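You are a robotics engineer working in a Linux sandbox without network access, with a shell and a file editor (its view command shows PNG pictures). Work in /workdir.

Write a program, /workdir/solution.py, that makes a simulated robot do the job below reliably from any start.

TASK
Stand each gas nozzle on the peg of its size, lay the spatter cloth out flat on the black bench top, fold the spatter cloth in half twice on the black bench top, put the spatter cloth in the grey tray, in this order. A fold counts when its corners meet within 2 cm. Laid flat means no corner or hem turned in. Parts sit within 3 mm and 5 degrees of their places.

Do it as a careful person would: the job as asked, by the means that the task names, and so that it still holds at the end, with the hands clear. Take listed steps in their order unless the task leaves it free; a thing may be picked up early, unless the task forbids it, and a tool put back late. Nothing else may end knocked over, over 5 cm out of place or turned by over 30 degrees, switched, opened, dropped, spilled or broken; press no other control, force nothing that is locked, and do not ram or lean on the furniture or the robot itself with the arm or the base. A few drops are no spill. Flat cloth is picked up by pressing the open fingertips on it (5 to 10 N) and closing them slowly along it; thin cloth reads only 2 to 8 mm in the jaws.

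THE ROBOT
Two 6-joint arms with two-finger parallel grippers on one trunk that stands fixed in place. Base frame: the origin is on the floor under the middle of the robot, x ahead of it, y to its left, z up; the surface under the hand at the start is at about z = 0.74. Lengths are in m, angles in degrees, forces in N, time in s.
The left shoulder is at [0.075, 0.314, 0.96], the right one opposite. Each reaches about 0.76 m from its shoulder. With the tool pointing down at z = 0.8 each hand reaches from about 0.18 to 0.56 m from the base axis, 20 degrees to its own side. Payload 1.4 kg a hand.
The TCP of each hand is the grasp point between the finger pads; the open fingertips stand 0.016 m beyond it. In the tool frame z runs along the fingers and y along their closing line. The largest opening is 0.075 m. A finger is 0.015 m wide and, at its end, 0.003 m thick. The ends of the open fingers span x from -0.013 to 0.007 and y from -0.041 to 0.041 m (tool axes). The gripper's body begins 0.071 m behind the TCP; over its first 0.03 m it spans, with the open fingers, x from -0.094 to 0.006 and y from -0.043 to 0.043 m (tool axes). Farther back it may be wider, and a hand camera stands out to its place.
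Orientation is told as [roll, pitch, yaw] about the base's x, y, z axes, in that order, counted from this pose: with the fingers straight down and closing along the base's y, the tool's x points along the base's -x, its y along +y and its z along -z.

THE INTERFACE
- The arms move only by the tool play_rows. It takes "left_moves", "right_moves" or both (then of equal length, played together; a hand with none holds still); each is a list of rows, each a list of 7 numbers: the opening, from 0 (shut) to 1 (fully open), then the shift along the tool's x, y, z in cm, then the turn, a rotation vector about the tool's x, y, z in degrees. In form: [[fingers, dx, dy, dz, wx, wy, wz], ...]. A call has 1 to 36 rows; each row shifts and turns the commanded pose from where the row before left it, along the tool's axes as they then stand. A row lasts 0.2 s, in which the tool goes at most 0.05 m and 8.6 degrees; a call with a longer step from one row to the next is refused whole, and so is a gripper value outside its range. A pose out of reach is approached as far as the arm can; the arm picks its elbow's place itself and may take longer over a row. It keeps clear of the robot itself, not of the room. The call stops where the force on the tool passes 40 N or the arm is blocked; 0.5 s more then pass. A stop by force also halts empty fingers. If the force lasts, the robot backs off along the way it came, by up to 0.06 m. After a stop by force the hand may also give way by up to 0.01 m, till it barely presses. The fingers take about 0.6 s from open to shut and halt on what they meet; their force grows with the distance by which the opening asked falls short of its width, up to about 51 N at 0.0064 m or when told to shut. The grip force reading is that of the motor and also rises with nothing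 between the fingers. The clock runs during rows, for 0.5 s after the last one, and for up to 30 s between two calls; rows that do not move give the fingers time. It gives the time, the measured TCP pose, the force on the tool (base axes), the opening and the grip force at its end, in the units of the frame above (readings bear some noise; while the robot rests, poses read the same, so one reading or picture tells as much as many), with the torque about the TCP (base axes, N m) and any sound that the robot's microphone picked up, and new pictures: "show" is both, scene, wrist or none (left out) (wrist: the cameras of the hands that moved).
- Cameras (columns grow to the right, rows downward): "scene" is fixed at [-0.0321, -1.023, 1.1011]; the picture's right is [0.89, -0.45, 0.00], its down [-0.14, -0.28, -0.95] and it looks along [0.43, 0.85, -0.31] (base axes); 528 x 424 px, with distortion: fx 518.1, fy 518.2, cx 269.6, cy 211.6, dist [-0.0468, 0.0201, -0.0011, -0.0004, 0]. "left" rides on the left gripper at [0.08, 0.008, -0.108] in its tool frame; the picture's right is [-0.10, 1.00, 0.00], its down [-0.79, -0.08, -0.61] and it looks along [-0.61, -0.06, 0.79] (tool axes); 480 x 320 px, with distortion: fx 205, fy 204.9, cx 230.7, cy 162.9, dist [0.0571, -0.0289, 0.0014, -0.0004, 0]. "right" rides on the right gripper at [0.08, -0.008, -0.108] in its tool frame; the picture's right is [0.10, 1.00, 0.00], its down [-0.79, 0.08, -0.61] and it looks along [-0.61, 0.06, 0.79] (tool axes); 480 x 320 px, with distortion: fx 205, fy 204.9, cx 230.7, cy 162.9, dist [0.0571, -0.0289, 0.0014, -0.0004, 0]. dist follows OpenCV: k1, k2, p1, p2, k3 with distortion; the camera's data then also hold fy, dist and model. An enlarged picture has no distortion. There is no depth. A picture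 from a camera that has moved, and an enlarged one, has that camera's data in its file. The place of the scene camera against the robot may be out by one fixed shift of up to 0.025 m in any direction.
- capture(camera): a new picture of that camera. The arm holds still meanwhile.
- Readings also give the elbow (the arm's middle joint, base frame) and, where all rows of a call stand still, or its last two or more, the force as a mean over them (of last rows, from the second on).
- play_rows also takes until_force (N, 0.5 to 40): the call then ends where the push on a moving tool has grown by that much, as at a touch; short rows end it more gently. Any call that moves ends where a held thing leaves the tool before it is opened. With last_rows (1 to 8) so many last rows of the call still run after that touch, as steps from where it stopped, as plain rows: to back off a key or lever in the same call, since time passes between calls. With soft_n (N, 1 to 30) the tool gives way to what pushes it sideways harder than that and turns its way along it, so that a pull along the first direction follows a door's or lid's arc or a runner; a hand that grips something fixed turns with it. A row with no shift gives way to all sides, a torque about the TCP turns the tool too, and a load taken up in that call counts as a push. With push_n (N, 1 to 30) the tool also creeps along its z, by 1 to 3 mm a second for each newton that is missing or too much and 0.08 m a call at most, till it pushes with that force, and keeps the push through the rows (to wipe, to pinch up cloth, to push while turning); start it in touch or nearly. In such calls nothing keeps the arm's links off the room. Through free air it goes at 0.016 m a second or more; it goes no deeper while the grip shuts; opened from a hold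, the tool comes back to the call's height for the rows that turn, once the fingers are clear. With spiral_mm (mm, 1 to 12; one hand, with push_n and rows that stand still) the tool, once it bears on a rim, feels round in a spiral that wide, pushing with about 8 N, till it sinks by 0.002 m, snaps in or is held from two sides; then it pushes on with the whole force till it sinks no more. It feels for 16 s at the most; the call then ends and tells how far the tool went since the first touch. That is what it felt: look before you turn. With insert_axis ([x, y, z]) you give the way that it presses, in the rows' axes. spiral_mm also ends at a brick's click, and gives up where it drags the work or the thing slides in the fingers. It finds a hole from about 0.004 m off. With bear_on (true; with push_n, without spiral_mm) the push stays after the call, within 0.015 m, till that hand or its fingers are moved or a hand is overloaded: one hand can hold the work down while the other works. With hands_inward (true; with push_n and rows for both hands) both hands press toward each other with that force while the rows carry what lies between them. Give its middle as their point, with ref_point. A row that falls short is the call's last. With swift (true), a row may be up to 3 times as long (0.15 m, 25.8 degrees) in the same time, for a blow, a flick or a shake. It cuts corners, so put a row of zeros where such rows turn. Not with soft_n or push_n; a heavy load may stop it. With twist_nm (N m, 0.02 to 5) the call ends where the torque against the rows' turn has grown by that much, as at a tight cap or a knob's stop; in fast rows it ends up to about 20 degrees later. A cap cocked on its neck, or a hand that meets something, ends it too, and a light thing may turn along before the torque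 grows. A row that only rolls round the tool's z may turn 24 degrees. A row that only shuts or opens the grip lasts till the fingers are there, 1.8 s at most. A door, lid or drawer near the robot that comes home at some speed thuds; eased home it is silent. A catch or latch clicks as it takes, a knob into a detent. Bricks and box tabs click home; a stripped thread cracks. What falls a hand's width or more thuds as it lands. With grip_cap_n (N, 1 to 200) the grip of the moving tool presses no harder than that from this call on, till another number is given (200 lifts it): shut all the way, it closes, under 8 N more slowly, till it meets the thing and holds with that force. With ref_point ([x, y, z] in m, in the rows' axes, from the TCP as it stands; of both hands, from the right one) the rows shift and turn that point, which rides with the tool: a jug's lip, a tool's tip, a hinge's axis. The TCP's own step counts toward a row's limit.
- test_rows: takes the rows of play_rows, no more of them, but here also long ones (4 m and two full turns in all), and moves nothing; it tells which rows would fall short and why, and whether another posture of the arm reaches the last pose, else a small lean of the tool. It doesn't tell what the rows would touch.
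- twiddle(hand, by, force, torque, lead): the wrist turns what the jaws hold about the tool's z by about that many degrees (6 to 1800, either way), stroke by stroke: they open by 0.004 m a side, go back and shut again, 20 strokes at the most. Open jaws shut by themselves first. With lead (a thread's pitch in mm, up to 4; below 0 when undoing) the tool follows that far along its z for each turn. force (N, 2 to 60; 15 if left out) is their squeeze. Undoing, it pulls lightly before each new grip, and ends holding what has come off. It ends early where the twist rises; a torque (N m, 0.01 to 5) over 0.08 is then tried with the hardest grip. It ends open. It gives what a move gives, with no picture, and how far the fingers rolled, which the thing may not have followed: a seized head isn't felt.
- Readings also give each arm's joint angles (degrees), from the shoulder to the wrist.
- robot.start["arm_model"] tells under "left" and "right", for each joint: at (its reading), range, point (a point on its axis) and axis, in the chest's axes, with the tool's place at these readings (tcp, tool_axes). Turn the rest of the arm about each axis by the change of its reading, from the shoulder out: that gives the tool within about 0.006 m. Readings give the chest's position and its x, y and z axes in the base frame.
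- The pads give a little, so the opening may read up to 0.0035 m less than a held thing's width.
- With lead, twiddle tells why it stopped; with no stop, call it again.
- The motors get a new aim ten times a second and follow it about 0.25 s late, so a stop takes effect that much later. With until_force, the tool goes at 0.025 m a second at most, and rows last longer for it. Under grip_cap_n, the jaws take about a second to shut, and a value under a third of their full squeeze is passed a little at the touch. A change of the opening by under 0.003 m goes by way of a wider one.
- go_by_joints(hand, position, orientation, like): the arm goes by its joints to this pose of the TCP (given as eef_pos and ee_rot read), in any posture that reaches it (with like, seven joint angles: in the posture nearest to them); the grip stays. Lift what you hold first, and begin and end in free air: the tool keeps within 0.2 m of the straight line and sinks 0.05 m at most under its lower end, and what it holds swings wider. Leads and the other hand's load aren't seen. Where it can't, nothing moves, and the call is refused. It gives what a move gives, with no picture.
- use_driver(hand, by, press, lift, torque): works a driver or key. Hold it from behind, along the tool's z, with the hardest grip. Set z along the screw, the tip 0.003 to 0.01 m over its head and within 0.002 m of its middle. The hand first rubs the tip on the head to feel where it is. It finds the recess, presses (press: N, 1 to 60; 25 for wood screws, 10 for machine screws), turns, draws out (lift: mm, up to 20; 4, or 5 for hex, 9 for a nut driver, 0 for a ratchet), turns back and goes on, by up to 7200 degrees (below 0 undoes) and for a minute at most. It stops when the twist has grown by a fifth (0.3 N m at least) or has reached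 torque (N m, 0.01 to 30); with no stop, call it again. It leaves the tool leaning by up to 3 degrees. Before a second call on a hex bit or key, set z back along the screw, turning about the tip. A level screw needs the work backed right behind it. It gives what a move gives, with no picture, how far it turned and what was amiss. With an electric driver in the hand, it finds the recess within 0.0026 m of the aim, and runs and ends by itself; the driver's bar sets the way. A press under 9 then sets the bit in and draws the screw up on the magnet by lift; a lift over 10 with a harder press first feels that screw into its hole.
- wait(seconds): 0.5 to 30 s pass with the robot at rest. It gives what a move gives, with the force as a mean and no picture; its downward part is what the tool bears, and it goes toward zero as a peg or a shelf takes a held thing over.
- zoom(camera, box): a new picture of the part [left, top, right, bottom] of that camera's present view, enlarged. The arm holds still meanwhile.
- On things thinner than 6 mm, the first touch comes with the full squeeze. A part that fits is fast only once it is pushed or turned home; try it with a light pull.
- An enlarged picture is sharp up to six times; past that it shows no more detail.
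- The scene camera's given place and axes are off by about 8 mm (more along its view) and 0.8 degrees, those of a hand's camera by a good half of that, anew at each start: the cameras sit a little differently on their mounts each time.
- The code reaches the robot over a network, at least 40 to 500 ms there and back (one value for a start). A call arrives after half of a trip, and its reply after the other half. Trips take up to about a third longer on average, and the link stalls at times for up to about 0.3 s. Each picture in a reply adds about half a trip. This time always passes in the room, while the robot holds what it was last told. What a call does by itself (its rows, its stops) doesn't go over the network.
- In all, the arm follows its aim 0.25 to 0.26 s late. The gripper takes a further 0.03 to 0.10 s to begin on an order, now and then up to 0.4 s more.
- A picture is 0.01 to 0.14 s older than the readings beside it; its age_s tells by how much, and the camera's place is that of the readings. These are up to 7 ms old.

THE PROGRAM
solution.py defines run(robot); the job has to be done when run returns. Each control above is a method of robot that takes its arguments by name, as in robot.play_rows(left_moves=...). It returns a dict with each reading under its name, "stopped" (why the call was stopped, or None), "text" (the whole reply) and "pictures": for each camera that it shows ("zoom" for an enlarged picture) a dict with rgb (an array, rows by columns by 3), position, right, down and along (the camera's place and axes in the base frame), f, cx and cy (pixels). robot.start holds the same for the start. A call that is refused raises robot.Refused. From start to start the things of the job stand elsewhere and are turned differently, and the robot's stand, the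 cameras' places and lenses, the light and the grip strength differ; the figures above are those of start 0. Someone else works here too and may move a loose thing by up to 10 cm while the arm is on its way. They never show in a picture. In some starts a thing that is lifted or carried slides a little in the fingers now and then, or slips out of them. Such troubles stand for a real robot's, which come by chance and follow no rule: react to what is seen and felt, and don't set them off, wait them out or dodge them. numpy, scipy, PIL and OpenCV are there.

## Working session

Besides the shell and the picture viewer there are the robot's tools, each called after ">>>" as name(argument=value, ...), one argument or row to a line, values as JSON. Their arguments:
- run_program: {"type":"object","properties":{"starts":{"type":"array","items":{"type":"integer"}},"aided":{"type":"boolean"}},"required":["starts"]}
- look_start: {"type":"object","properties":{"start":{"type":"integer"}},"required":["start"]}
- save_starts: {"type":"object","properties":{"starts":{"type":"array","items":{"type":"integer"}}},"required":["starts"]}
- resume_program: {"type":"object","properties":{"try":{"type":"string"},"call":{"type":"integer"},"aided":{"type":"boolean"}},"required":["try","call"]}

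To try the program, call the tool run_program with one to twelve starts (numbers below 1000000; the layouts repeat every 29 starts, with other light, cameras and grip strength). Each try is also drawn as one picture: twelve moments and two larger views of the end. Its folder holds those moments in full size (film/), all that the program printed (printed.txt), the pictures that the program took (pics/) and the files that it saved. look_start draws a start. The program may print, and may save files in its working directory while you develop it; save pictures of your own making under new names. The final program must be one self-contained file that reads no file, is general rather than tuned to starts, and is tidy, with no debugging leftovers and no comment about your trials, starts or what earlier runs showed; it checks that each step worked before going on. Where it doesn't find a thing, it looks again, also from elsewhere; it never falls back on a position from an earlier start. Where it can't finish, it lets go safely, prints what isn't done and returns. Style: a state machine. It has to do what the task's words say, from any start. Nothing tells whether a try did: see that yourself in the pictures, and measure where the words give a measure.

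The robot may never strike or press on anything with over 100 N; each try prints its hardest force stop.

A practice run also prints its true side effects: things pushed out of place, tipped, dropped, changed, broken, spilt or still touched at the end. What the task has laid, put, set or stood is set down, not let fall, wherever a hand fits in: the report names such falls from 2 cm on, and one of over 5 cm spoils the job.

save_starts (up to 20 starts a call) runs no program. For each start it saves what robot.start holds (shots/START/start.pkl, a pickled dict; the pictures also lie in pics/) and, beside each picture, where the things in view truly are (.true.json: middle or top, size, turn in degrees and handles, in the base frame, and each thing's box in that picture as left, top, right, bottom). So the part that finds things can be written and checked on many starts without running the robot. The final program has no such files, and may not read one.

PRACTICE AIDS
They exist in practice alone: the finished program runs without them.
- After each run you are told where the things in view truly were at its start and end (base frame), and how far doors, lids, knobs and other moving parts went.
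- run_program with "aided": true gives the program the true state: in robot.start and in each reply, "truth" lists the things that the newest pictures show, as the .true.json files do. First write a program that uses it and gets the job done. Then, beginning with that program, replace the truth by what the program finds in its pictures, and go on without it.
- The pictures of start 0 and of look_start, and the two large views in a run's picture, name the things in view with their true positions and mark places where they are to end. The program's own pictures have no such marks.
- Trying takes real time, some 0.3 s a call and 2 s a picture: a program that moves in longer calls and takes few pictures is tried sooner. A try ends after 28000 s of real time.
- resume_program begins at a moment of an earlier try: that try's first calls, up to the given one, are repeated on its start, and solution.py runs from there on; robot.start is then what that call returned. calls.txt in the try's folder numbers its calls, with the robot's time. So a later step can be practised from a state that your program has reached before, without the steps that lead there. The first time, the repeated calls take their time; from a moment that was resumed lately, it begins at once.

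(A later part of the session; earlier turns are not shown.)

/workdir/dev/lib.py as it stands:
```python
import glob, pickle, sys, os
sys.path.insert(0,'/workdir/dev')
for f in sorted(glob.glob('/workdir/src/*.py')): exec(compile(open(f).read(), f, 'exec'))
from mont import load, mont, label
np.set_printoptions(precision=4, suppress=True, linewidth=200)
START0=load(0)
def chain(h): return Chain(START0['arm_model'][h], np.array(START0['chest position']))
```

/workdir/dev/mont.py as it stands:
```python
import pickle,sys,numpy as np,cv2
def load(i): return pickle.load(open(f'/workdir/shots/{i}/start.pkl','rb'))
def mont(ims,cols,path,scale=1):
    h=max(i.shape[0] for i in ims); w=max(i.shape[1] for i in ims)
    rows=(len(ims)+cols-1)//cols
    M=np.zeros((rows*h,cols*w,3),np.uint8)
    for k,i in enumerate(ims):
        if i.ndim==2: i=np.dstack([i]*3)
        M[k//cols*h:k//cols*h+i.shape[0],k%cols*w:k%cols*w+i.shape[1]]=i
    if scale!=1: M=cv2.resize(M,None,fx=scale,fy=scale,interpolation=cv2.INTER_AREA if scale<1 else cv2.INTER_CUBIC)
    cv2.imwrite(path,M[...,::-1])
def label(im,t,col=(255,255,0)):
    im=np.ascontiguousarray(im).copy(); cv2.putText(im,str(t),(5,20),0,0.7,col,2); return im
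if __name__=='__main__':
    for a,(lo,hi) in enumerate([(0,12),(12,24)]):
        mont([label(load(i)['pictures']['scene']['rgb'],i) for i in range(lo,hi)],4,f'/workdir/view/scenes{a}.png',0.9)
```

```bash
cd /workdir; cat dev/hook.py dev/ylib.py dev/y4.py dev/y5.py dev/tr.py dev/crop.py dev/pk.py dev/lg.py
```

```text
# ================================================================ dev hook
import pickle, time, sys, traceback, os
np.set_printoptions(precision=4, suppress=True, linewidth=200)
LOG = open('log.txt', 'w', buffering=1)
T0 = time.time()
MODEL = None
def log(*a): print(*a, file=LOG)
def both(*a): log(*a); print(*a, flush=True)
class Spy:
    def __init__(s, robot):
        s.robot, s.Refused = robot, robot.Refused
        s.start = dict(robot.start); s.n = 0; s.pics = []; s.last = s.start
        s.truth = {}; s.note(s.start)
        if 'arm_model' not in s.start:
            s.start['arm_model'] = MODEL
    def note(s, r):
        for t in r.get('truth') or []:
            s.truth[t['name'] + (' floor' if t['name'] == 'grey tray' and 'top' in t else '')] = t
    def thing(s, n):
        for k, t in s.truth.items():
            if k.startswith(n): return t
    def __getattr__(s, name):
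        f = getattr(s.robot, name)
        def call(**kw):
            r = f(**kw); s.n += 1; s.note(r)
            if 'time_s' in r: s.last = r
            opt = {k: (len(v) if k.endswith('moves') else v) for k, v in kw.items()}
            txt = ''
            if name in ('play_rows', 'wait', 'go_by_joints'):
                for h in ('left', 'right'):
                    if h + '_moves' in kw or name == 'wait' or kw.get('hand') == h:
                        txt += f" | {h[0]} {r[h+'_eef_pos']} {r[h+'_ee_rot']} F{r[h+'_ft_force']} w{r[h+'_gripper_width']} {r[h+'_finger_force']}"
                x = {k: v for k, v in r.items() if not k.startswith(('left_', 'right_', 'chest', 'time_s', 'text', 'truth', 'pictures')) and v and 'joints allow' not in k}
                if x: txt += f' {x}'
            log(f"#{s.n} t={s.last.get('time_s')} {name} {opt}{txt}")
            for cam, p in (r.get('pictures') or {}).items():
                s.pics.append(dict(p, n=s.n, cam=kw.get('camera', cam), box=kw.get('box'), truth=r.get('truth'),
                                   state={k: v for k, v in s.last.items() if k not in ('pictures', 'text', 'arm_model', 'truth')}))
            return r
        return call
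    def save(s):
        pickle.dump(s.pics, open('log.pkl', 'wb'))
def draw_strip(view, strip, name):
    im = cv2.resize(view.rgb, None, fx=2, fy=2, interpolation=cv2.INTER_CUBIC)
    for body in [PLATE_BODY] + PEG_HEADS:
        pts, _ = outline(view, body, view.R.T @ strip.R, view.R.T @ (strip.p - view.p), 4)
        if len(pts):
            for u in view.pixels(pts @ strip.R.T + strip.p): cv2.circle(im, tuple(int(a) for a in np.clip(u * 2 + .5, -9, 9999)), 1, (255, 0, 255), -1)
    im[cv2.resize(view.hidden, None, fx=2, fy=2) > 0] //= 2
    cv2.imwrite(name, im[..., ::-1])

import glob, re
def mm(v): return (np.array(v, float) * 1000).round().astype(int).tolist()
def m1(v): return (np.array(v, float) * 1000).round(1).tolist()
def wrap(cls, name, after=None, before=None):
    f = getattr(cls, name)
    def g(self, *a, **k):
        if before: before(self, *a, **k)
        r = f(self, *a, **k)
        if after: after(self, r, *a, **k)
        return r
    setattr(cls, name, g)
class Y:
    def __init__(s, robot):
        s.spy = Spy(robot); s.link = Link(s.spy)
        s.L, s.R = Arm(s.link, 'left'), Arm(s.link, 'right')
        s.k = int(re.findall(r'start(\d+)', os.getcwd())[-1])
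    def calibrate(s):
        old = sorted(glob.glob(f'/workdir/runs/*_start{s.k}/cal.pkl'))
        if old:
            s.L.offsets, s.L.shift, s.R.offsets, s.R.shift, pose = pickle.load(open(old[-1], 'rb')); s.strip = Strip(*pose)
        else:
            v = Survey(s.L, s.R); v.make(); s.strip = v.strip
            pickle.dump((s.L.offsets, s.L.shift, s.R.offsets, s.R.shift, s.strip.pose), open('cal.pkl', 'wb'))
        s.room = Room(s.strip)
    def cloth(s, tag='', say=both):
        s.link.picture('scene'); c = s.spy.thing('spatter'); k = np.array(c['own_corners'])
        d = lambda i, j: mm(k[i, :2] - k[j, :2])
        if tag.startswith('f1'): t = f'gaps {d(0,3)} {d(1,2)}'
        elif tag.startswith('f2'): t = f'max {max(mm([length(a-b) for a in k for b in k]))} 0-1 {d(0,1)} 3-2 {d(3,2)} 0-3 {d(0,3)} 1-2 {d(1,2)}'
        else: t = f'sides {mm([length(k[i] - k[i-3]) for i in range(4)])} c0 {mm(k[0]-[0,0,.74])}'
        say(f'#{s.spy.n}', tag, t, c['lies_open'], mm(c['top_z'] - .74)); log('   corners', mm(k))
        return k
def run(robot):
    global y
    y = Y(robot)
    try: go(y)
    except Trouble as t: both(f'#{y.spy.n} TROUBLE', t); log(traceback.format_exc())
    except Exception: both(traceback.format_exc()[-900:])
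    y.spy.save(); both('real', round(time.time() - T0))
def pinch_note(h, r, goals, *a, **k):
    both(f'#{y.spy.n} pinch', [(arm.name[0], m1(arm.width)) for arm in h.arms])
    log('   tips off', [mm(arm.tips() - at(g[0], BENCH)) for arm, g in zip(h.arms, goals)])
wrap(Hands, 'pinch', pinch_note)
def nozzles(y):
    N = NozzleWork(y.L, y.strip, y.room); y.R.park(); st = {}
    def chosen(n, r): st['n'] = y.spy.n; st['t'] = f"{r[0]} t{round(np.degrees(np.arccos(-r[1][2,2])))} y{round(heading(rolling_axis(r[1])))},{round(heading(rolling_axis(r[2])))}"
    wrap(NozzleWork, 'choose', chosen)
    def aimed(n, r, size, *a): f, h, d = n.seen; st['t'] += f" w{m1(y.L.width - 2 * nozzle_radius(size))} cam{mm(f.x[:3])} {f.share:.1f} in{m1(d)} {h.share:.1f}"
    wrap(NozzleWork, 'aim', aimed)
    def inserted(n, r, home, R): st['t'] += f" end{m1(y.L.pose()[0] - home)} F{y.L.value('ft_force')[2]} c{y.spy.n - st['m']}"
    wrap(NozzleWork, 'insert', inserted, lambda *a: st.update(m=y.spy.n))
    N.search(); both('found', sorted(N.loose), y.spy.n)
    for _ in range(8):
        if len(N.seated) == 6: break
        try:
            if not N.loose: N.search()
            if not N.loose: break
            N.move_one(); both(f"#{st['n']}", st['t'], f'{N.sat.share:.1f}')
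        except Trouble as t:
            both(f"#{st['n']}", st['t'], 'TROUBLE', t); N.search()
    y.L.park()
def cloth(y, upto=9):
    W = ClothWork(y.L, y.R, y.room); y.L.park(); W.find_tray()
    for k in range(4):
        O = W.overview(); c = O.corners()
        if k: both('  seen', mm(W.sides(c)), mm([q.blunt for q in c]), W.is_flat(O))
        if W.is_flat(O) or k == 3: break
        W.lay_flat(O); y.cloth('laid')
    if upto < 1 or O.area < .9 * LONG * SHORT: return
    W.fold(c, W.FIRST_FOLD, SHORT, False); y.cloth('f1'); both('  used', mm(W.note['used']), 'moved', mm(np.subtract(W.note['far2'], W.note['far'])))
    c = W.overview().corners(); both('  seen', mm(W.sides(c)))
    if upto < 2: return
    W.turn_round(c); y.cloth('f1 turned')
    c = W.overview().corners(); both('  seen', mm(W.sides(c)), mm(c[0].p), mm(c[3].p))
    W.fold(c, W.SECOND_FOLD, LONG, True); y.cloth('f2'); both('  moved', mm(np.subtract(W.note['far2'], W.note['far'])))
    c = W.packet(); both('  seen', mm(W.sides(c)))
    if W.line_up(c): y.cloth('f2 slid'); c = W.packet()
    W.put_in_tray(c); y.R.look(); y.R.park(); y.cloth('f2 tray')
SEED = 0
def creep(arm, v):
    R = arm.reading()[1]; arm.play([[0.0, *(R.T @ np.array(v) * 100), 0, 0, 0]])
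NAMES = dict(zip(SIZES, 'ten thirteen sixteen nineteen twenty-two twenty-five'.split()))
def true_off(N, size):
    y.L.look(); T = y.spy.pics[-1]['truth']
    t = [t for t in T if t['name'].startswith(NAMES[size] + ' millimetre gas')]
    if not t: return None
    t = t[0]; c = np.array(t.get('centre', t.get('middle')))
    return m1(c - N.strip.seat(size) - UP * nozzle_height(size) / 2), t.get('tilt')
def insert(N, home, R, size, off):
    arm = y.L; top = home + UP * PEG_HEIGHT + off; n0 = y.spy.n
    E = lambda: top - arm.pose()[0]
    arm.move(top + UP * .01, R, step=.004, tries=1)
    for k in range(12):
        e = E(); dz = np.clip(e[2] + .0025, -.002, .001)
        if length(e[:2]) < .0007 and dz > -.001: break
        creep(arm, at(np.clip(.55 * e, -.002, .002), dz))
    log('   above', m1(-E()), true_off(N, size)); s = f'a{k}'
    z0, sent = arm.pose()[0][2], 0.0
    lag = lambda: arm.pose()[0][2] - z0 + sent
    for k in range(12):
        creep(arm, at(.5 * E(), -.0015)); sent += .0015
        if lag() > .004 or E()[2] > .006: break
    t = true_off(N, size); log('   touch', m1(-E()), t, m1(lag())); s += f' e{m1(-E())} T{t}'
    if E()[2] < .006:
        zc = arm.pose()[0][2]
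        pts = [np.zeros(2)] + [direction(a) * .0015 for a in range(0, 360, 60)] + [direction(a) * .003 for a in range(0, 360, 30)]
        for i, q in enumerate(pts):
            for _ in range(3):
                e = E()[:2] + q
                if length(e) < .0006 and _: break
                dz = -.001 if arm.value('ft_force')[2] < 3 else .0007 if arm.value('ft_force')[2] > 7 else 0
                creep(arm, at(np.clip(.7 * e, -.0015, .0015), dz))
                if arm.pose()[0][2] < zc - .003: break
            log('   pt', i, m1(q), m1(-E()), true_off(N, size) if size in (25, 13) else '')
            if arm.pose()[0][2] < zc - .003: break
        s += f' pt{i}'
    for k in range(8):
        z = arm.pose()[0][2]; creep(arm, [0, 0, -.003])
        if arm.value('ft_force')[2] > 8 and z - arm.pose()[0][2] < .001: break
    t = true_off(N, size); log('   end', m1(arm.pose()[0] - home), t)
    both(size, f't{round(np.degrees(np.arccos(-R[2,2])))}', s.replace(', ', ','), f'z{m1(arm.pose()[0] - home)[2]} Tz{t and t[0][2]} c{y.spy.n - n0}')
    return (arm.pose()[0] - home)[2] < .007
def put(N, size, R, foot, axis):
    arm = N.arm; home = N.strip.seat(size) - R @ foot
    arm.travel(home + UP * 0.065, R, height=0.84)
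    for k in range(2):
        N.holds(size)
        arm.move(home + UP * (PEG_HEIGHT + 0.018), R, step=0.012, within=0.004, tries=2); N.holds(size)
        home, R = N.aim(size, foot, axis)
        if insert(N, home, R, size, np.zeros(3)): break
    N.release(size)
def nozzles2(y):
    NozzleWork.put = put
    N = NozzleWork(y.L, y.strip, y.room); y.R.park(); N.search()
    for _ in range(7):
        if len(N.seated) == 6: break
        try:
            if not N.loose: N.search()
            if not N.loose: break
            N.move_one()
        except Trouble as t:
            both(f"#{y.spy.n}", 'TROUBLE', t); N.search()
    y.L.park()
def go(y):
    y.calibrate(); nozzles2(y)
def corner_errs(k):
    """each true corner against the best fitting flat rectangle"""
    P = k[:, :2] - k[:, :2].mean(0); Q = rectangle((0, 0), 0, SHORT, LONG)
    a = np.arctan2((Q[:, 0] * P[:, 1] - Q[:, 1] * P[:, 0]).sum(), (Q * P).sum()); Rz = turn(UP * a)[:2, :2]
    return round(np.degrees(a))
def mid_fold1(W, corners, opening=.04, inset=.02):
    hands = W.hands; ends = {y.L: [corners[0], corners[3]], y.R: [corners[1], corners[2]]}
    def goal(arm, edges=None):
        a, b = ends[arm]; way = unit(b.p - a.p); inward = -across(way) * arm.side; mid = (a.p + b.p) / 2
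        if edges is not None:
            al, inn = ((edges - mid) @ np.array([way, inward]).T).T; inn = inn[(np.abs(al) < .025) & (np.abs(inn) < .04)]
            if len(inn): mid = mid + inward * np.median(inn)
        place = mid + inward * inset
        return place, arm.tilted(place, heading(inward))
    goals = {arm: goal(arm) for arm in W.arms}
    hands.hover(list(goals.values()), .075, opening)
    for arm in W.arms:
        edges = cloth_edges(W.look(arm)); f = [c.on_outline(edges, .05, (.01, .06)) for c in ends[arm]]
        if None in f: both('  corner missing', arm.name, f.index(None))
        ends[arm] = [a or b for a, b in zip(f, ends[arm])]; goals[arm] = goal(arm, edges)
    k = y.cloth('', log)
    both('  mid err', [mm(goals[arm][0] - (k[i] + k[j])[:2] / 2) for arm, i, j in ((y.L, 0, 3), (y.R, 1, 2))])
    hands.pinch(list(goals.values()), opening, 8.0, .0015)
    if min(a.width for a in W.arms) < .0009: raise Trouble('no hold')
    P = np.array([arm.tips()[:2] for arm in W.arms]); span = length(P[0] - P[1]) + .005; mid = P.mean(0)
    def leg(x, h, tilt=0):
        return W.abreast([(x, W.middle + arm.side * span / 2) for arm in W.arms], h, [turn([0, -np.radians(tilt), 0]) @ pointing(-90 * arm.side) for arm in W.arms])
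    W.carry(hands, [[tips_at(p, .19, R) for p, (_, R) in zip(P, goals.values())]], .02)
    x = W.near + .175 + .11; hang = SHORT / 2 - opening / 2
    W.carry(hands, [leg(x, .195)], .02); y.cloth('f1 hang', log)
    W.carry(hands, [leg(x - .03, hang - .008), leg(x - .1, hang - .065, 15), leg(x - hang - .04, .012, 35)], .015)
    hands.let_go(.02)
def mid_fold2(W, corners, share, opening, force=9.0):
    def goal(arm):
        c = [q.p for q in corners]; a, b = (c[0] + c[1]) / 2, (c[2] + c[3]) / 2
        place = a + (b - a) * share
        return place, arm.tilted(place, heading(across(c[0] + c[3] - c[1] - c[2])) + 180 if 0 else wrapped(heading(c[0] + c[3] - c[1] - c[2]) - 90, 180))
    arm = y.L if np.mean([c.p[1] for c in corners]) > .03 else y.R
    (y.R if arm is y.L else y.L).park(); hands = Hands(arm)
    p, R = goal(arm); hands.hover([(p + [.02, 0], R)], .11, opening)
    edges = cloth_edges(W.look(arm), BENCH + .003); f = [c.on_outline(edges, .05, (.015, .07)) for c in corners]
    if None in f: both('  corner missing', f.index(None))
    corners = [a or b for a, b in zip(f, corners)]; p, R = goal(arm)
    k = y.cloth('', log); both('  mid2 err', mm(p - k[:, :2].mean(0)), 'yaw', round(heading(rolling_axis(R)) - heading(k[0] + k[3] - k[1] - k[2]) + 90, 1))
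    hands.pinch([(p, R)], opening, force, .003)
    if arm.width < .0009: raise Trouble('no hold')
    p = arm.tips()[:2]; hang = LONG / 2 - opening / 2
    W.carry(hands, [[arm.stretched(p, hang + .04, R)]], .02); y.cloth('f2 hang')
    t = W.room.tray; way = np.array([0, -1.0]); end = np.array([np.clip(t.p[0], W.near + .1, W.near + .2), W.middle - .1]); s = end - way * (hang + .04)
    def leg(d, h, tilt=0): return [arm.stretched(s + way * d, h, turn([np.radians(tilt), 0, 0]) @ pointing(0))]
    W.carry(hands, [leg(0, hang + .04)], .02)
    W.carry(hands, [leg(.03, hang - .008), leg(.1, hang - .065, 15), leg(hang + .04, .016, 30)], .015)
    hands.let_go(.025); arm.park()
def go(y):
    y.calibrate()
    along, spread = {3: (.055, 1), 5: (.055, 1), 10: (.055, 1), 1: (.033, 0), 14: (.033, 0)}.get(y.k, (.055, 0))
    ClothWork.HEM = Pinch(.045, along, .014); d = along - .033
    wrap(ClothWork, 'drape', before=None)
    f1, f2 = ClothWork.take_turned_hem, ClothWork.take_near_hem
    def g1(s, o): a, b = f1(s, o); return a - d, b
    def g2(s, o): a, b = f2(s, o); return min(a, .372 - 2 * d), b
    ClothWork.take_turned_hem, ClothWork.take_near_hem = g1, g2
    sp = Hands.spread
    def rel(h):
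        for arm in h.arms: arm.look([arm.tips()], .05)
        y.cloth('held', log)
        sp(h) if spread else h.let_go(.045, .1)
    Hands.spread = rel
    W = ClothWork(y.L, y.R, y.room); y.L.park(); W.find_tray(); both('variant', along, spread)
    for k in range(4):
        O = W.overview(); c = O.corners()
        if k: log('  seen', mm(W.sides(c)), mm([q.blunt for q in c]), W.is_flat(O))
        if k == 3 or (k == 2 and O.area > .96 * LONG * SHORT): break
        W.lay_flat(O); y.cloth('laid')
    mid_fold1(W, c); y.cloth('f1')
    c = W.overview().corners(); both('  seen', mm(W.sides(c)))
    share, opening = {3: (.5, .05), 5: (.5, .07), 10: (.7, .06), 1: (.3, .06), 14: (.5, .06), 16: (.7, .07), 21: (.15, .06), 24: (.85, .06)}[y.k]; both('variant', share, opening)
    mid_fold2(W, c, share, opening); y.cloth('f2')
#!/usr/bin/env python3
# tr.py run from to : true cloth corners and believed fingertips at each picture
import sys
exec(open('/workdir/dev/off.py').read())
o=Off(sys.argv[1]); a,b=int(sys.argv[2]),int(sys.argv[3]); last=None
for i,p in enumerate(o.P):
    if not a<=p['n']<=b: continue
    c=[t for t in p['truth'] or [] if t['name'].startswith('spatter')]
    if not c or p['state'].get('time_s')==last: continue
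    last=p['state'].get('time_s'); o.reading=p['state']
    f=lambda v:','.join(map(str,mm(np.array(v)-[0,0,.74])))
    print(f"#{p['n']}",' '.join(f(k) for k in c[0]['own_corners']),'| L',f(o.L.tips()),'R',f(o.R.tips()))
#!/usr/bin/env python3
# crop.py out cols run=idx ... : scene pictures rectified to a top view of the cloth area
exec(open('/workdir/dev/lib.py').read())
import os
out,cols=sys.argv[1],int(sys.argv[2]); ims=[]
for a in sys.argv[3:]:
    run,sel=a.split('='); P=pickle.load(open(f'/workdir/runs/{run}/log.pkl','rb'))
    by=[t['top'][1] for p in P for t in (p['truth'] or []) if t['name'].startswith('black')][0]
    S=[p for p in P if p['cam']=='scene']
    for i in sel.split(','):
        if int(i)>=len(S): continue
        p=S[int(i)]; v=View(p); g=Grid([.15,by-float(os.environ.get('Y',.32))],[.76,by+.34],float(os.environ.get('S',.002)))
        im,_=v.from_above(v.rgb,g,.742); im=im[::-1,::-1].copy()
        ims.append(label(im,f"{run.split('start')[-1]} #{p['n']}"))
mont(ims,cols,f'/workdir/view/{out}.png',1.0)
#!/usr/bin/env python3
# pk.py out cols scale run:idx,idx,... (indices into log.pkl pictures, negative ok; 'all' or a:b)
import sys,pickle,cv2,glob
sys.path.insert(0,'/workdir/dev')
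from mont import mont,label
out,cols,sc=sys.argv[1],int(sys.argv[2]),float(sys.argv[3]); ims=[]
for a in sys.argv[4:]:
    run,sel=a.split('=')
    P=pickle.load(open(f'/workdir/runs/{run}/log.pkl','rb'))
    if ':' in sel: lo,hi=sel.split(':'); S=P[int(lo or 0):int(hi) if hi else None]
    elif sel[0]=='#': S=[p for p in P if p['n'] in map(int,sel[1:].split(','))]
    else: S=[P[int(i)] for i in sel.split(',')]
    for p in S:
        im=p['rgb']
        if im.shape[0]!=320: im=cv2.resize(im,(int(im.shape[1]*320/im.shape[0]),320),interpolation=cv2.INTER_AREA)
        ims.append(label(im.copy(),f"{run.split('start')[-1]} #{p['n']} {p['cam'][0]}"))
mont(ims,cols,f'/workdir/view/{out}.png',sc)
#!/usr/bin/env python3
# lg.py run from to : compact log
import sys,re
run,a,b=sys.argv[1],int(sys.argv[2]),int(sys.argv[3]); on=False
for l in open(f'/workdir/runs/{run}/log.txt'):
    m=re.match(r'#(\d+) t=',l)
    if m: on=a<=int(m.group(1))<=b
    if on:
        l=re.sub(r"play_rows |'|_moves|, |t=\S+ ",lambda m:' ' if m.group(0)==', ' else '',l.rstrip())
        l=re.sub(r'(-?)0\.(\d{4}|\d{3}|\d{2}|\d)\b(?=[ \]][^F]*\] \[)',lambda m:m.group(0),l)
        print(l[:int(sys.argv[4]) if len(sys.argv)>4 else 200])
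```

```bash
cd /workdir; ls runs | tail -30; for s in 1 14 3 5; do echo == $s; cat runs/043_start$s/printed.txt | head -20; grep -n "held" -A1 runs/043_start$s/log.txt; done; nproc; python -c "import mujoco" 
```

```text
036_start24
036_start3
036_start5
036_start6
036_start9
037_start1
037_start14
037_start2
037_start20
037_start24
037_start26
037_start3
037_start5
037_start6
038_start2
039_start2
040_start2
041_start2
042_start1
042_start20
042_start26
042_start6
043_start1
043_start10
043_start14
043_start16
043_start21
043_start24
043_start3
043_start5
== 1
variant 0.033 0
#17 pinch [('l', 1.4)]
#26 pinch [('r', 2.9)]
#35 laid sides [420, 351, 415, 349] c0 [215, 231, 2] 0.92 32
#55 pinch [('l', 2.2), ('r', 2.2)]
#63 laid sides [418, 310, 436, 348] c0 [246, 244, 5] 0.96 18
  mid err [[2, -25], [4, 8]]
#79 pinch [('l', 2.5), ('r', 2.5)]
#86 f1 gaps [-9, 10] [-4, 9] 0.53 18
  seen [444, 175, 450, 176]
variant 0.3 0.06
  corner missing 0
  mid2 err [-118, -11] yaw -1.1
#100 pinch [('l', 2.2)]
#102 f2 hang max 162 0-1 [35, 158] 3-2 [7, 42] 0-3 [-47, 75] 1-2 [-75, -41] 0.14 246
#109 f2 max 157 0-1 [27, 155] 3-2 [9, 43] 0-3 [-88, 66] 1-2 [-106, -46] 0.27 53
real 622
17:#16 t=26.2 play_rows {'left_moves': 12} | l [0.413, 0.0381, 0.7617] [0.3, 1.9, -41.6] F[2.5, -2.0, 0.8] w0.0266 2.0 {'stopped': 'stopped in row 4 (left hand): the held thing left the tool; the commanded pose is now the measured one', 'stopped in row 4 (left hand)': 'the held thing left the tool; the commanded pose is now the measured one'}
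18-#17 t=27.7 play_rows {'left_moves': 3} | l [0.4132, 0.0362, 0.7764] [0.3, 1.4, -41.8] F[3.1, -2.7, -0.7] w0.0014 44.0
--
38:#32 held sides [402, 353, 415, 260] c0 [304, 233, 2] 0.86 32
39-   corners [[304, 233, 742], [257, -166, 741], [610, -168, 741], [564, 244, 741]]
--
73:#60 held sides [371, 312, 436, 349] c0 [247, 223, 5] 0.92 23
74-   corners [[247, 223, 745], [260, -148, 741], [570, -179, 741], [594, 256, 741]]
--
98:#78 t=146.7 play_rows {'left_moves': 10, 'right_moves': 10} | l [0.4244, 0.2285, 0.7579] [-1.9, 1.3, -93.3] F[-1.3, 0.2, 1.0] w0.0223 2.8 | r [0.4255, -0.1618, 0.7589] [-0.4, 0.5, 90.8] F[-0.8, -0.5, 1.2] w0.0227 4.4 {'stopped': 'stopped in row 4 (right hand): the held thing left the tool; the commanded pose is now the measured one', 'stopped in row 4 (right hand)': 'the held thing left the tool; the commanded pose is now the measured one'}
99-#79 t=148.8 play_rows {'left_moves': 3, 'right_moves': 3} | l [0.4292, 0.2296, 0.7677] [-0.5, 2.1, -93.4] F[0.3, 0.8, -1.3] w0.0025 22.9 | r [0.4321, -0.1621, 0.768] [-1.8, 0.5, 90.6] F[0.7, 0.0, -0.6] w0.0025 6.1
--
131:#99 t=189.9 play_rows {'left_moves': 15} | l [0.3802, 0.0423, 0.7596] [1.4, 1.2, -4.4] F[1.2, -1.5, -0.1] w0.0169 0.1 {'stopped': 'stopped in row 10 (left hand): the held thing left the tool; the commanded pose is now the measured one', 'stopped in row 10 (left hand)': 'the held thing left the tool; the commanded pose is now the measured one'}
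132-#100 t=191.5 play_rows {'left_moves': 3} | l [0.3791, 0.0397, 0.7722] [1.0, 1.4, -4.5] F[-1.0, 0.2, -0.8] w0.0022 52.1
== 14
variant 0.033 0
#17 pinch [('l', 1.7)]
#34 pinch [('r', 2.3)]
#43 laid sides [416, 342, 434, 353] c0 [227, 211, 3] 0.97 15
#63 pinch [('l', 2.3), ('r', 2.3)]
#71 laid sides [417, 349, 437, 350] c0 [237, 224, 8] 0.99 15
  mid err [[-13, -22], [-8, 11]]
#90 pinch [('l', 2.3), ('r', 2.3)]
#97 f1 gaps [-10, 12] [-24, 49] 0.53 18
  seen [441, 180, 445, 169]
variant 0.5 0.06
  corner missing 0
  mid2 err [-94, -17] yaw 2.1
#112 pinch [('r', 2.0)]
#114 f2 hang max 209 0-1 [-3, 209] 3-2 [1, 31] 0-3 [-53, 140] 1-2 [-49, -38] 0.17 241
#120 f2 max 208 0-1 [22, 207] 3-2 [-8, 55] 0-3 [-76, 67] 1-2 [-106, -85] 0.26 52
real 765
46:#40 held sides [372, 342, 434, 277] c0 [304, 182, 2] 0.89 21
47-   corners [[304, 182, 742], [234, -183, 741], [573, -231, 741], [580, 203, 741]]
--
81:#68 held sides [371, 346, 437, 351] c0 [237, 203, 7] 0.95 25
82-   corners [[237, 203, 747], [242, -168, 741], [585, -211, 741], [587, 226, 741]]
== 3
variant 0.055 1
#17 pinch [('l', 1.9)]
#28 pinch [('r', 2.2)]
#38 laid sides [342, 319, 411, 347] c0 [238, 240, 1] 0.94 31
#62 pinch [('l', 2.2), ('r', 2.2)]
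#70 laid sides [332, 203, 375, 353] c0 [290, 268, 1] 0.88 35
#85 pinch [('l', 2.9), ('r', 0.0)]
#95 pinch [('r', 1.3)]
#103 laid sides [315, 164, 379, 348] c0 [297, 246, 1] 0.86 33
  corner missing right 0
  mid err [[-5, -23], [-33, -57]]
#120 pinch [('l', 2.2), ('r', 2.7)]
#127 f1 gaps [4, -2] [-15, -28] 0.51 33
  seen [426, 145, 419, 155]
variant 0.5 0.05
  corner missing 0
  mid2 err [-69, -5] yaw 2.8
#148 pinch [('l', 1.9)]
#150 f2 hang max 238 0-1 [-49, 233] 3-2 [-66, -3] 0-3 [-63, 84] 1-2 [-80, -152] 0.18 245
#157 f2 max 205 0-1 [-21, 191] 3-2 [-74, 26] 0-3 [-115, 50] 1-2 [-168, -115] 0.27 46
17:#16 t=28.2 play_rows {'left_moves': 12} | l [0.4845, 0.076, 0.7619] [0.6, -4.8, -31.8] F[1.1, -0.5, 0.5] w0.0046 0.2 {'stopped': 'stopped in row 9 (left hand): the held thing left the tool; the commanded pose is now the measured one', 'stopped in row 9 (left hand)': 'the held thing left the tool; the commanded pose is now the measured one'}
18-#17 t=29.4 play_rows {'left_moves': 3} | l [0.4908, 0.0728, 0.7788] [0.7, -6.6, -31.9] F[4.8, -2.4, -0.3] w0.0019 51.9
--
41:#35 held sides [286, 324, 410, 262] c0 [347, 222, 2] 0.85 41
42-   corners [[347, 222, 742], [321, -63, 741], [643, -102, 743], [596, 305, 741]]
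--
80:#67 held sides [277, 200, 374, 354] c0 [288, 232, 1] 0.82 35
81-   corners [[288, 232, 741], [388, -26, 741], [574, -99, 743], [640, 269, 741]]
--
101:#84 t=133.9 play_rows {'left_moves': 12, 'right_moves': 12} | l [0.3012, 0.2122, 0.7577] [0.5, 0.5, 2.9] F[0.2, 0.1, -0.6] w0.0181 0.0 | r [0.3157, -0.0332, 0.7598] [1.3, 0.3, -1.7] F[-0.3, -0.8, 0.4] w0.0181 0.5 {'stopped': 'stopped in row 6 (right hand): the held thing left the tool; the commanded pose is now the measured one', 'stopped in row 6 (right hand)': 'the held thing left the tool; the commanded pose is now the measured one'}
102-#85 t=135.2 play_rows {'left_moves': 3, 'right_moves': 3} | l [0.3008, 0.2117, 0.7612] [0.3, 0.8, 2.9] F[0.9, -0.6, -0.6] w0.0029 10.4 | r [0.3169, -0.0294, 0.769] [2.4, 0.4, -1.7] F[0.8, 0.3, -2.4] w0.0 36.1
--
113:#94 t=149.0 play_rows {'right_moves': 12} | r [0.314, -0.0108, 0.7611] [2.1, 0.0, 0.8] F[-0.6, 0.5, 0.1] w0.0135 0.3 {'stopped': 'stopped in row 7 (right hand): the held thing left the tool; the commanded pose is now the measured one', 'stopped in row 7 (right hand)': 'the held thing left the tool; the commanded pose is now the measured one'}
114-#95 t=150.3 play_rows {'right_moves': 3} | r [0.3167, -0.007, 0.7722] [3.3, -0.3, 0.7] F[-0.4, 0.7, 1.0] w0.0013 52.0
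--
122:#100 held sides [279, 165, 379, 353] c0 [296, 219, 1] 0.83 32
123-   corners [[296, 219, 741], [420, -31, 746], [554, -128, 742], [648, 239, 741]]
== 5
variant 0.055 1
#17 pinch [('l', 3.0)]
#27 pinch [('r', 2.3)]
#36 laid sides [412, 346, 395, 348] c0 [263, 176, 1] 0.89 26
#59 pinch [('l', 2.3), ('r', 2.3)]
#67 laid sides [439, 346, 424, 349] c0 [286, 185, 1] 0.99 17
  mid err [[3, -27], [-8, 9]]
#93 pinch [('l', 2.7), ('r', 2.7)]
#100 f1 gaps [-19, 5] [-36, 15] 0.53 22
  seen [444, 136, 456, 170]
variant 0.5 0.07
#108 TROUBLE the hands do not get to their places
real 491
39:#33 held sides [349, 349, 401, 266] c0 [359, 113, 2] 0.84 32
40-   corners [[359, 113, 742], [315, -233, 741], [664, -225, 745], [618, 173, 741]]
--
77:#64 held sides [361, 347, 424, 343] c0 [289, 142, 12] 0.91 23
78-   corners [[289, 142, 752], [309, -218, 741], [655, -243, 741], [630, 180, 741]]
2
```

```bash
cd /workdir; for s in 1 14 5; do grep -n "zoom" runs/043_start$s/log.txt | cut -c1-60 | head -12; done; python dev/pk.py a 3 1.0 043_start1=#58,59 043_start14=#66,67 043_start5=#62,63
```

```text
12:#11 t=15.5 zoom {'camera': 'left', 'box': [70, 29, 323, 1
23:#20 t=33.5 zoom {'camera': 'right', 'box': [61, 0, 331, 1
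35:#30 t=63.0 zoom {'camera': 'left', 'box': [126, 76, 331, 
36:#31 t=63.0 zoom {'camera': 'right', 'box': [128, 81, 327,
51:#41 t=78.9 zoom {'camera': 'left', 'box': [124, 0, 402, 1
52:#42 t=78.9 zoom {'camera': 'right', 'box': [62, 0, 329, 1
70:#58 t=114.7 zoom {'camera': 'left', 'box': [126, 76, 331,
71:#59 t=114.7 zoom {'camera': 'right', 'box': [128, 81, 327
12:#11 t=15.4 zoom {'camera': 'left', 'box': [73, 36, 329, 2
24:#21 t=38.6 zoom {'camera': 'right', 'box': [173, 0, 445, 
26:#23 t=42.0 zoom {'camera': 'right', 'box': [75, 0, 397, 2
28:#25 t=45.2 zoom {'camera': 'right', 'box': [0, 0, 283, 18
43:#38 t=87.2 zoom {'camera': 'left', 'box': [125, 77, 334, 
44:#39 t=87.2 zoom {'camera': 'right', 'box': [115, 74, 329,
59:#49 t=106.6 zoom {'camera': 'left', 'box': [123, 0, 407, 
60:#50 t=106.6 zoom {'camera': 'right', 'box': [54, 0, 340, 
78:#66 t=146.7 zoom {'camera': 'left', 'box': [125, 77, 334,
79:#67 t=146.7 zoom {'camera': 'right', 'box': [115, 74, 329
12:#11 t=12.7 zoom {'camera': 'left', 'box': [59, 3, 330, 18
23:#20 t=32.8 zoom {'camera': 'right', 'box': [40, 0, 320, 1
36:#31 t=55.8 zoom {'camera': 'left', 'box': [128, 75, 331, 
37:#32 t=55.8 zoom {'camera': 'right', 'box': [131, 78, 337,
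61:#51 t=76.4 zoom {'camera': 'left', 'box': [144, 0, 421, 1
62:#52 t=76.4 zoom {'camera': 'right', 'box': [38, 0, 318, 1
74:#62 t=99.1 zoom {'camera': 'left', 'box': [128, 75, 331, 
75:#63 t=99.1 zoom {'camera': 'right', 'box': [131, 78, 337,
```

View /workdir/view/a.png

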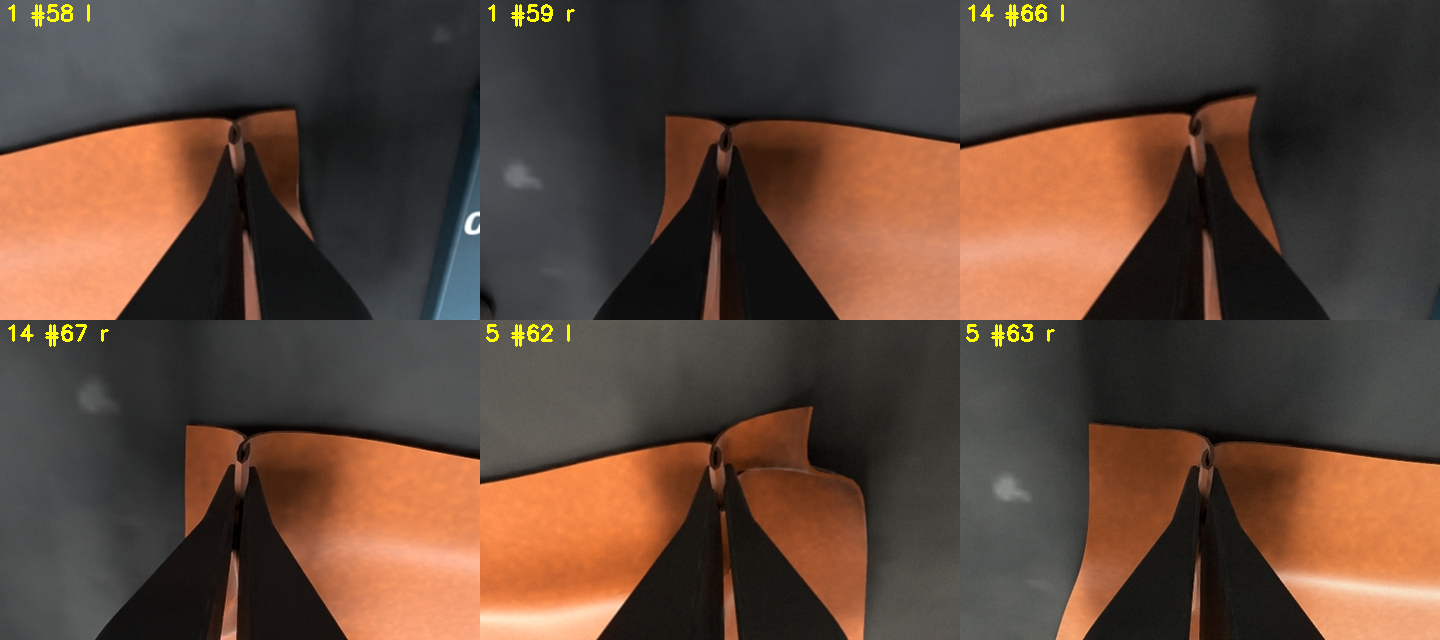

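```bash
cd /workdir; grep -n "capture" runs/043_start1/log.txt | cut -c1-70 | head -14; for s in 10 16 21 24; do echo == $s; grep "laid\|f1" runs/043_start$s/printed.txt; done; grep -h "laid\|f1\|seen" runs/037_start{1,3,5,14,24}/printed.txt
```

```text
1:#1 t=0.0 capture {'camera': 'left'}
2:#2 t=0.0 capture {'camera': 'right'}
5:#5 t=5.7 capture {'camera': 'right'}
9:#8 t=11.8 capture {'camera': 'left'}
10:#9 t=11.8 capture {'camera': 'left'}
37:#32 t=63.0 capture {'camera': 'scene'}
42:#35 t=69.5 capture {'camera': 'scene'}
47:#38 t=74.8 capture {'camera': 'left'}
48:#39 t=74.8 capture {'camera': 'left'}
72:#60 t=114.7 capture {'camera': 'scene'}
77:#63 t=121.4 capture {'camera': 'scene'}
82:#66 t=126.9 capture {'camera': 'left'}
83:#67 t=126.9 capture {'camera': 'left'}
86:#69 t=132.4 capture {'camera': 'left'}
== 10
#36 laid sides [429, 352, 428, 355] c0 [266, 155, 1] 0.98 17
#67 laid sides [412, 337, 440, 350] c0 [286, 156, 1] 0.97 17
#101 f1 gaps [-6, 8] [-56, 48] 0.52 19
== 16
#40 laid sides [368, 313, 437, 352] c0 [273, 214, 1] 0.92 24
#71 laid sides [279, 269, 429, 341] c0 [300, 191, 1] 0.82 31
== 21
== 24
#40 laid sides [387, 321, 401, 289] c0 [270, 180, 1] 0.97 20
#73 laid sides [318, 278, 387, 291] c0 [294, 173, 1] 0.88 33
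#35 laid sides [430, 350, 438, 353] c0 [227, 227, 1] 0.99 9
  seen [430, 369, 452, 357] [7, 5, 13, 3] False
#60 laid sides [440, 354, 437, 353] c0 [242, 244, 1] 1.0 5
  seen [436, 371, 451, 350] [9, 4, 11, 1] False
#98 laid sides [438, 347, 433, 353] c0 [246, 258, 1] 1.0 10
  seen [438, 358, 448, 355] [9, 11, 11, 1] False
#127 f1 gaps [45, -1] [22, 6] 0.54 18
  seen [444, 202, 461, 197]
#146 f1 turned gaps [11, 50] [-3, 22] 0.55 18
  seen [200, 460, 215, 461] [275, 39] [736, 21]
#35 laid sides [417, 336, 429, 324] c0 [278, 272, 1] 1.0 17
  seen [417, 365, 446, 350] [5, 24, 11, 3] False
#54 laid sides [426, 338, 437, 351] c0 [290, 286, 1] 1.0 7
  seen [426, 360, 448, 356] [6, 22, 12, 2] False
#84 laid sides [421, 337, 437, 347] c0 [296, 282, 1] 1.0 8
  seen [419, 362, 449, 347] [11, 22, 11, 3] False
#136 f1 gaps [-41, -5] [-52, 2] 0.48 20
  seen [446, 163, 458, 156]
#155 f1 turned gaps [4, -44] [-7, -51] 0.48 20
  seen [160, 447, 192, 464] [296, 74] [760, 66]
#37 laid sides [410, 333, 409, 348] c0 [255, 171, 1] 0.95 23
  seen [415, 349, 422, 356] [10, 21, 7, 5] False
#68 laid sides [425, 331, 428, 352] c0 [296, 171, 1] 0.95 19
  seen [422, 341, 429, 356] [7, 21, 1, 8] False
#93 laid sides [414, 320, 433, 353] c0 [295, 187, 1] 1.0 14
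  seen [413, 358, 445, 356] [2, 31, 3, 3] False
#41 laid sides [427, 350, 437, 328] c0 [235, 229, 1] 0.96 17
  seen [424, 352, 441, 324] [14, 6, 7, 4] False
#66 laid sides [422, 344, 437, 349] c0 [242, 214, 1] 0.98 16
  seen [414, 354, 437, 348] [3, 5, 10, 2] False
#91 laid sides [440, 352, 437, 353] c0 [239, 228, 1] 1.0 6
  seen [438, 358, 442, 351] [8, 5, 5, 2] True
#139 f1 gaps [-43, -10] [-58, 4] 0.47 30
  seen [454, 162, 439, 141]
#158 f1 turned gaps [8, -44] [-5, -59] 0.48 30
  seen [150, 457, 188, 431] [245, 66] [676, 75]
#44 laid sides [433, 350, 437, 351] c0 [275, 181, 1] 1.0 5
  seen [432, 352, 442, 349] [1, 1, 1, 1] True
```

```bash
cd /workdir; grep -n "capture" runs/043_start14/log.txt | cut -c1-50 | sed -n 6,16p; S=.0015 Y=.28 python dev/crop.py a 4 043_start1=0,1,2,3 043_start14=0,1,2,3
```

```text
45:#40 t=87.2 capture {'camera': 'scene'}
50:#43 t=97.5 capture {'camera': 'scene'}
55:#46 t=102.8 capture {'camera': 'left'}
56:#47 t=102.8 capture {'camera': 'left'}
80:#68 t=146.7 capture {'camera': 'scene'}
85:#71 t=152.5 capture {'camera': 'scene'}
90:#74 t=158.0 capture {'camera': 'left'}
91:#75 t=158.0 capture {'camera': 'left'}
94:#77 t=163.2 capture {'camera': 'left'}
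95:#78 t=163.2 capture {'camera': 'right'}
96:#79 t=163.2 capture {'camera': 'scene'}
```

View /workdir/view/a.png

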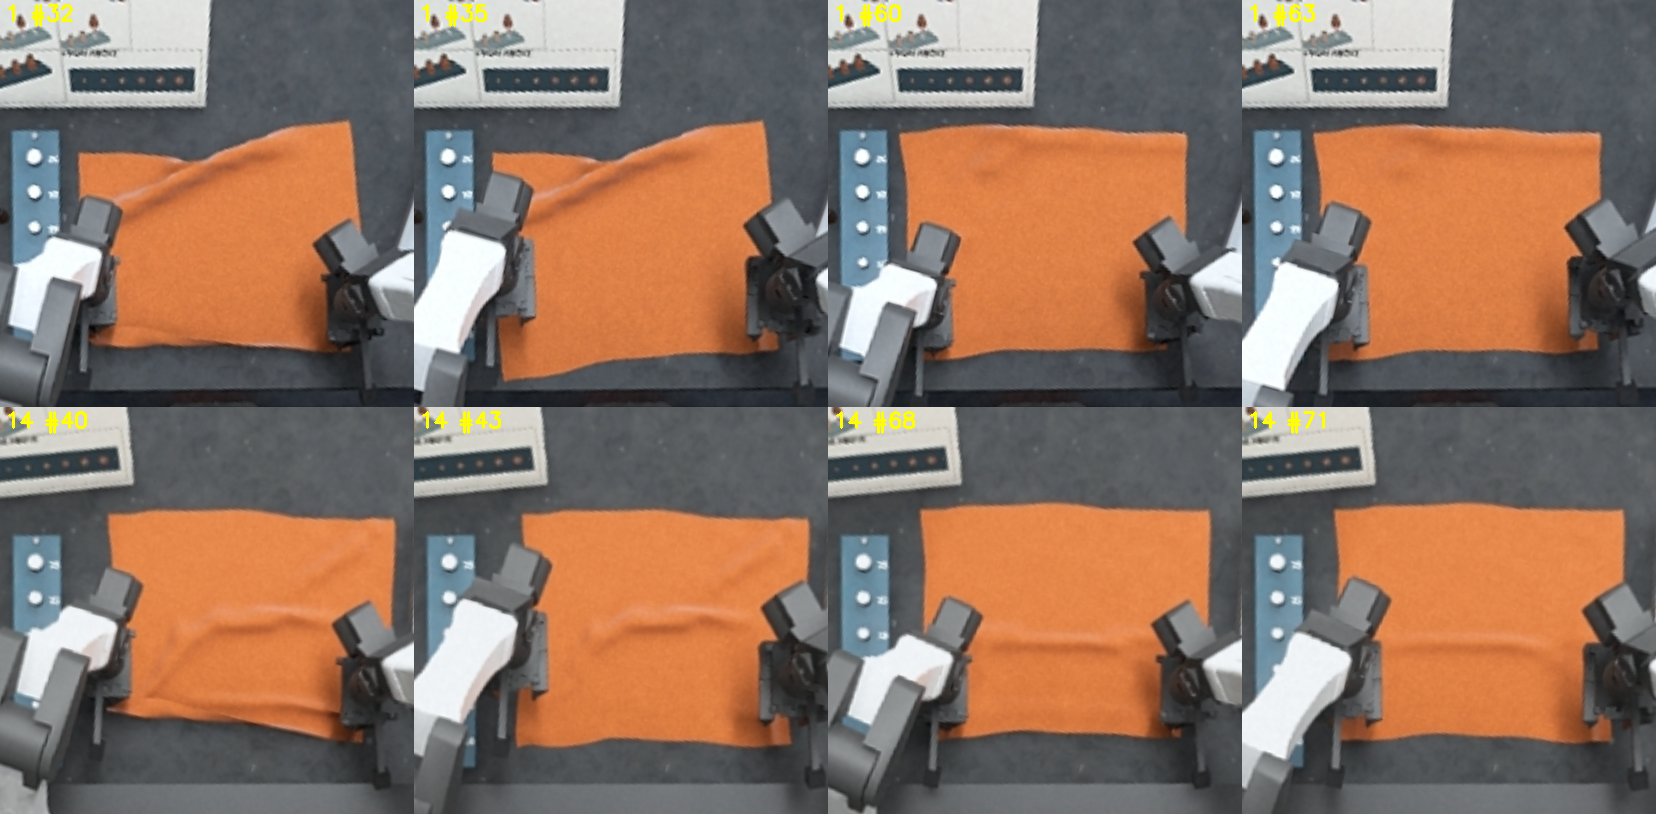

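```bash
cd /workdir; for s in 1 14 5 10; do echo == $s; grep -A1 "f1 hang\| f1 gaps" runs/043_start$s/log.txt | grep -v "^--" | cut -c1-120; grep -B2 "f1 hang" runs/043_start$s/log.txt | head -1 | cut -c1-260; done; S=.0015 Y=.28 python dev/crop.py a 4 043_start14=5,6 043_start10=5,6
```

```text
== 1
#82 f1 hang gaps [-5, 9] [-2, 12] 0.12 223
   corners [[505, 271, 793], [506, -166, 780], [508, -178, 782], [510, 262, 790]]
#86 f1 gaps [-9, 10] [-4, 9] 0.53 18
   corners [[484, 273, 741], [500, -167, 741], [504, -176, 743], [493, 263, 742]]
#81 t=153.8 play_rows {'left_moves': 5, 'right_moves': 5} | l [0.5213, 0.234, 0.9632] [8.8, 1.1, -94.8] F[-3.9, -0.5, -1.1] w0.0025 22.4 | r [0.5252, -0.1597, 0.967] [-11.9, -1.5, 91.5] F[-3.8, -1.3, -0.4] w0.0022 6.1
== 14
#93 f1 hang gaps [-3, 6] [-30, 11] 0.1 226
   corners [[504, 243, 789], [504, -188, 791], [534, -199, 792], [507, 237, 787]]
#97 f1 gaps [-10, 12] [-24, 49] 0.53 18
   corners [[483, 248, 741], [463, -147, 756], [487, -196, 741], [493, 236, 741]]
#92 t=194.7 play_rows {'left_moves': 6, 'right_moves': 6} | l [0.5135, 0.2152, 0.9651] [12.3, -2.0, -91.4] F[-2.6, 0.9, -0.3] w0.0023 50.9 | r [0.508, -0.1895, 0.9636] [-8.8, -3.0, 86.7] F[-2.9, -0.5, -2.0] w0.0023 51.1
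== 5
#96 f1 hang gaps [-15, 7] [-18, 10] 0.16 225
   corners [[574, 190, 789], [578, -240, 793], [596, -250, 798], [589, 183, 790]]
#100 f1 gaps [-19, 5] [-36, 15] 0.53 22
   corners [[508, 192, 741], [516, -227, 741], [552, -242, 741], [527, 187, 741]]
#95 t=143.8 play_rows {'left_moves': 6, 'right_moves': 6} | l [0.5671, 0.1649, 0.9631] [19.8, 1.0, -90.3] F[-4.8, 1.0, -2.2] w0.0027 17.1 | r [0.5694, -0.2299, 0.9685] [-20.9, -0.6, 89.7] F[-2.9, -0.6, -0.8] w0.0027 14.7
== 10
#97 f1 hang gaps [2, 5] [-10, 21] 0.13 225
   corners [[569, 184, 793], [568, -238, 796], [578, -259, 795], [567, 179, 792]]
#101 f1 gaps [-6, 8] [-56, 48] 0.52 19
   corners [[540, 187, 748], [485, -207, 741], [541, -255, 741], [546, 179, 745]]
#96 t=186.9 play_rows {'left_moves': 6, 'right_moves': 6} | l [0.5636, 0.1561, 0.9677] [21.4, -0.3, -89.1] F[2.5, -1.5, 1.1] w0.0027 9.7 | r [0.5651, -0.2319, 0.9623] [-19.3, 2.0, 92.0] F[1.0, 0.4, 1.0] w0.0027 9.9
```

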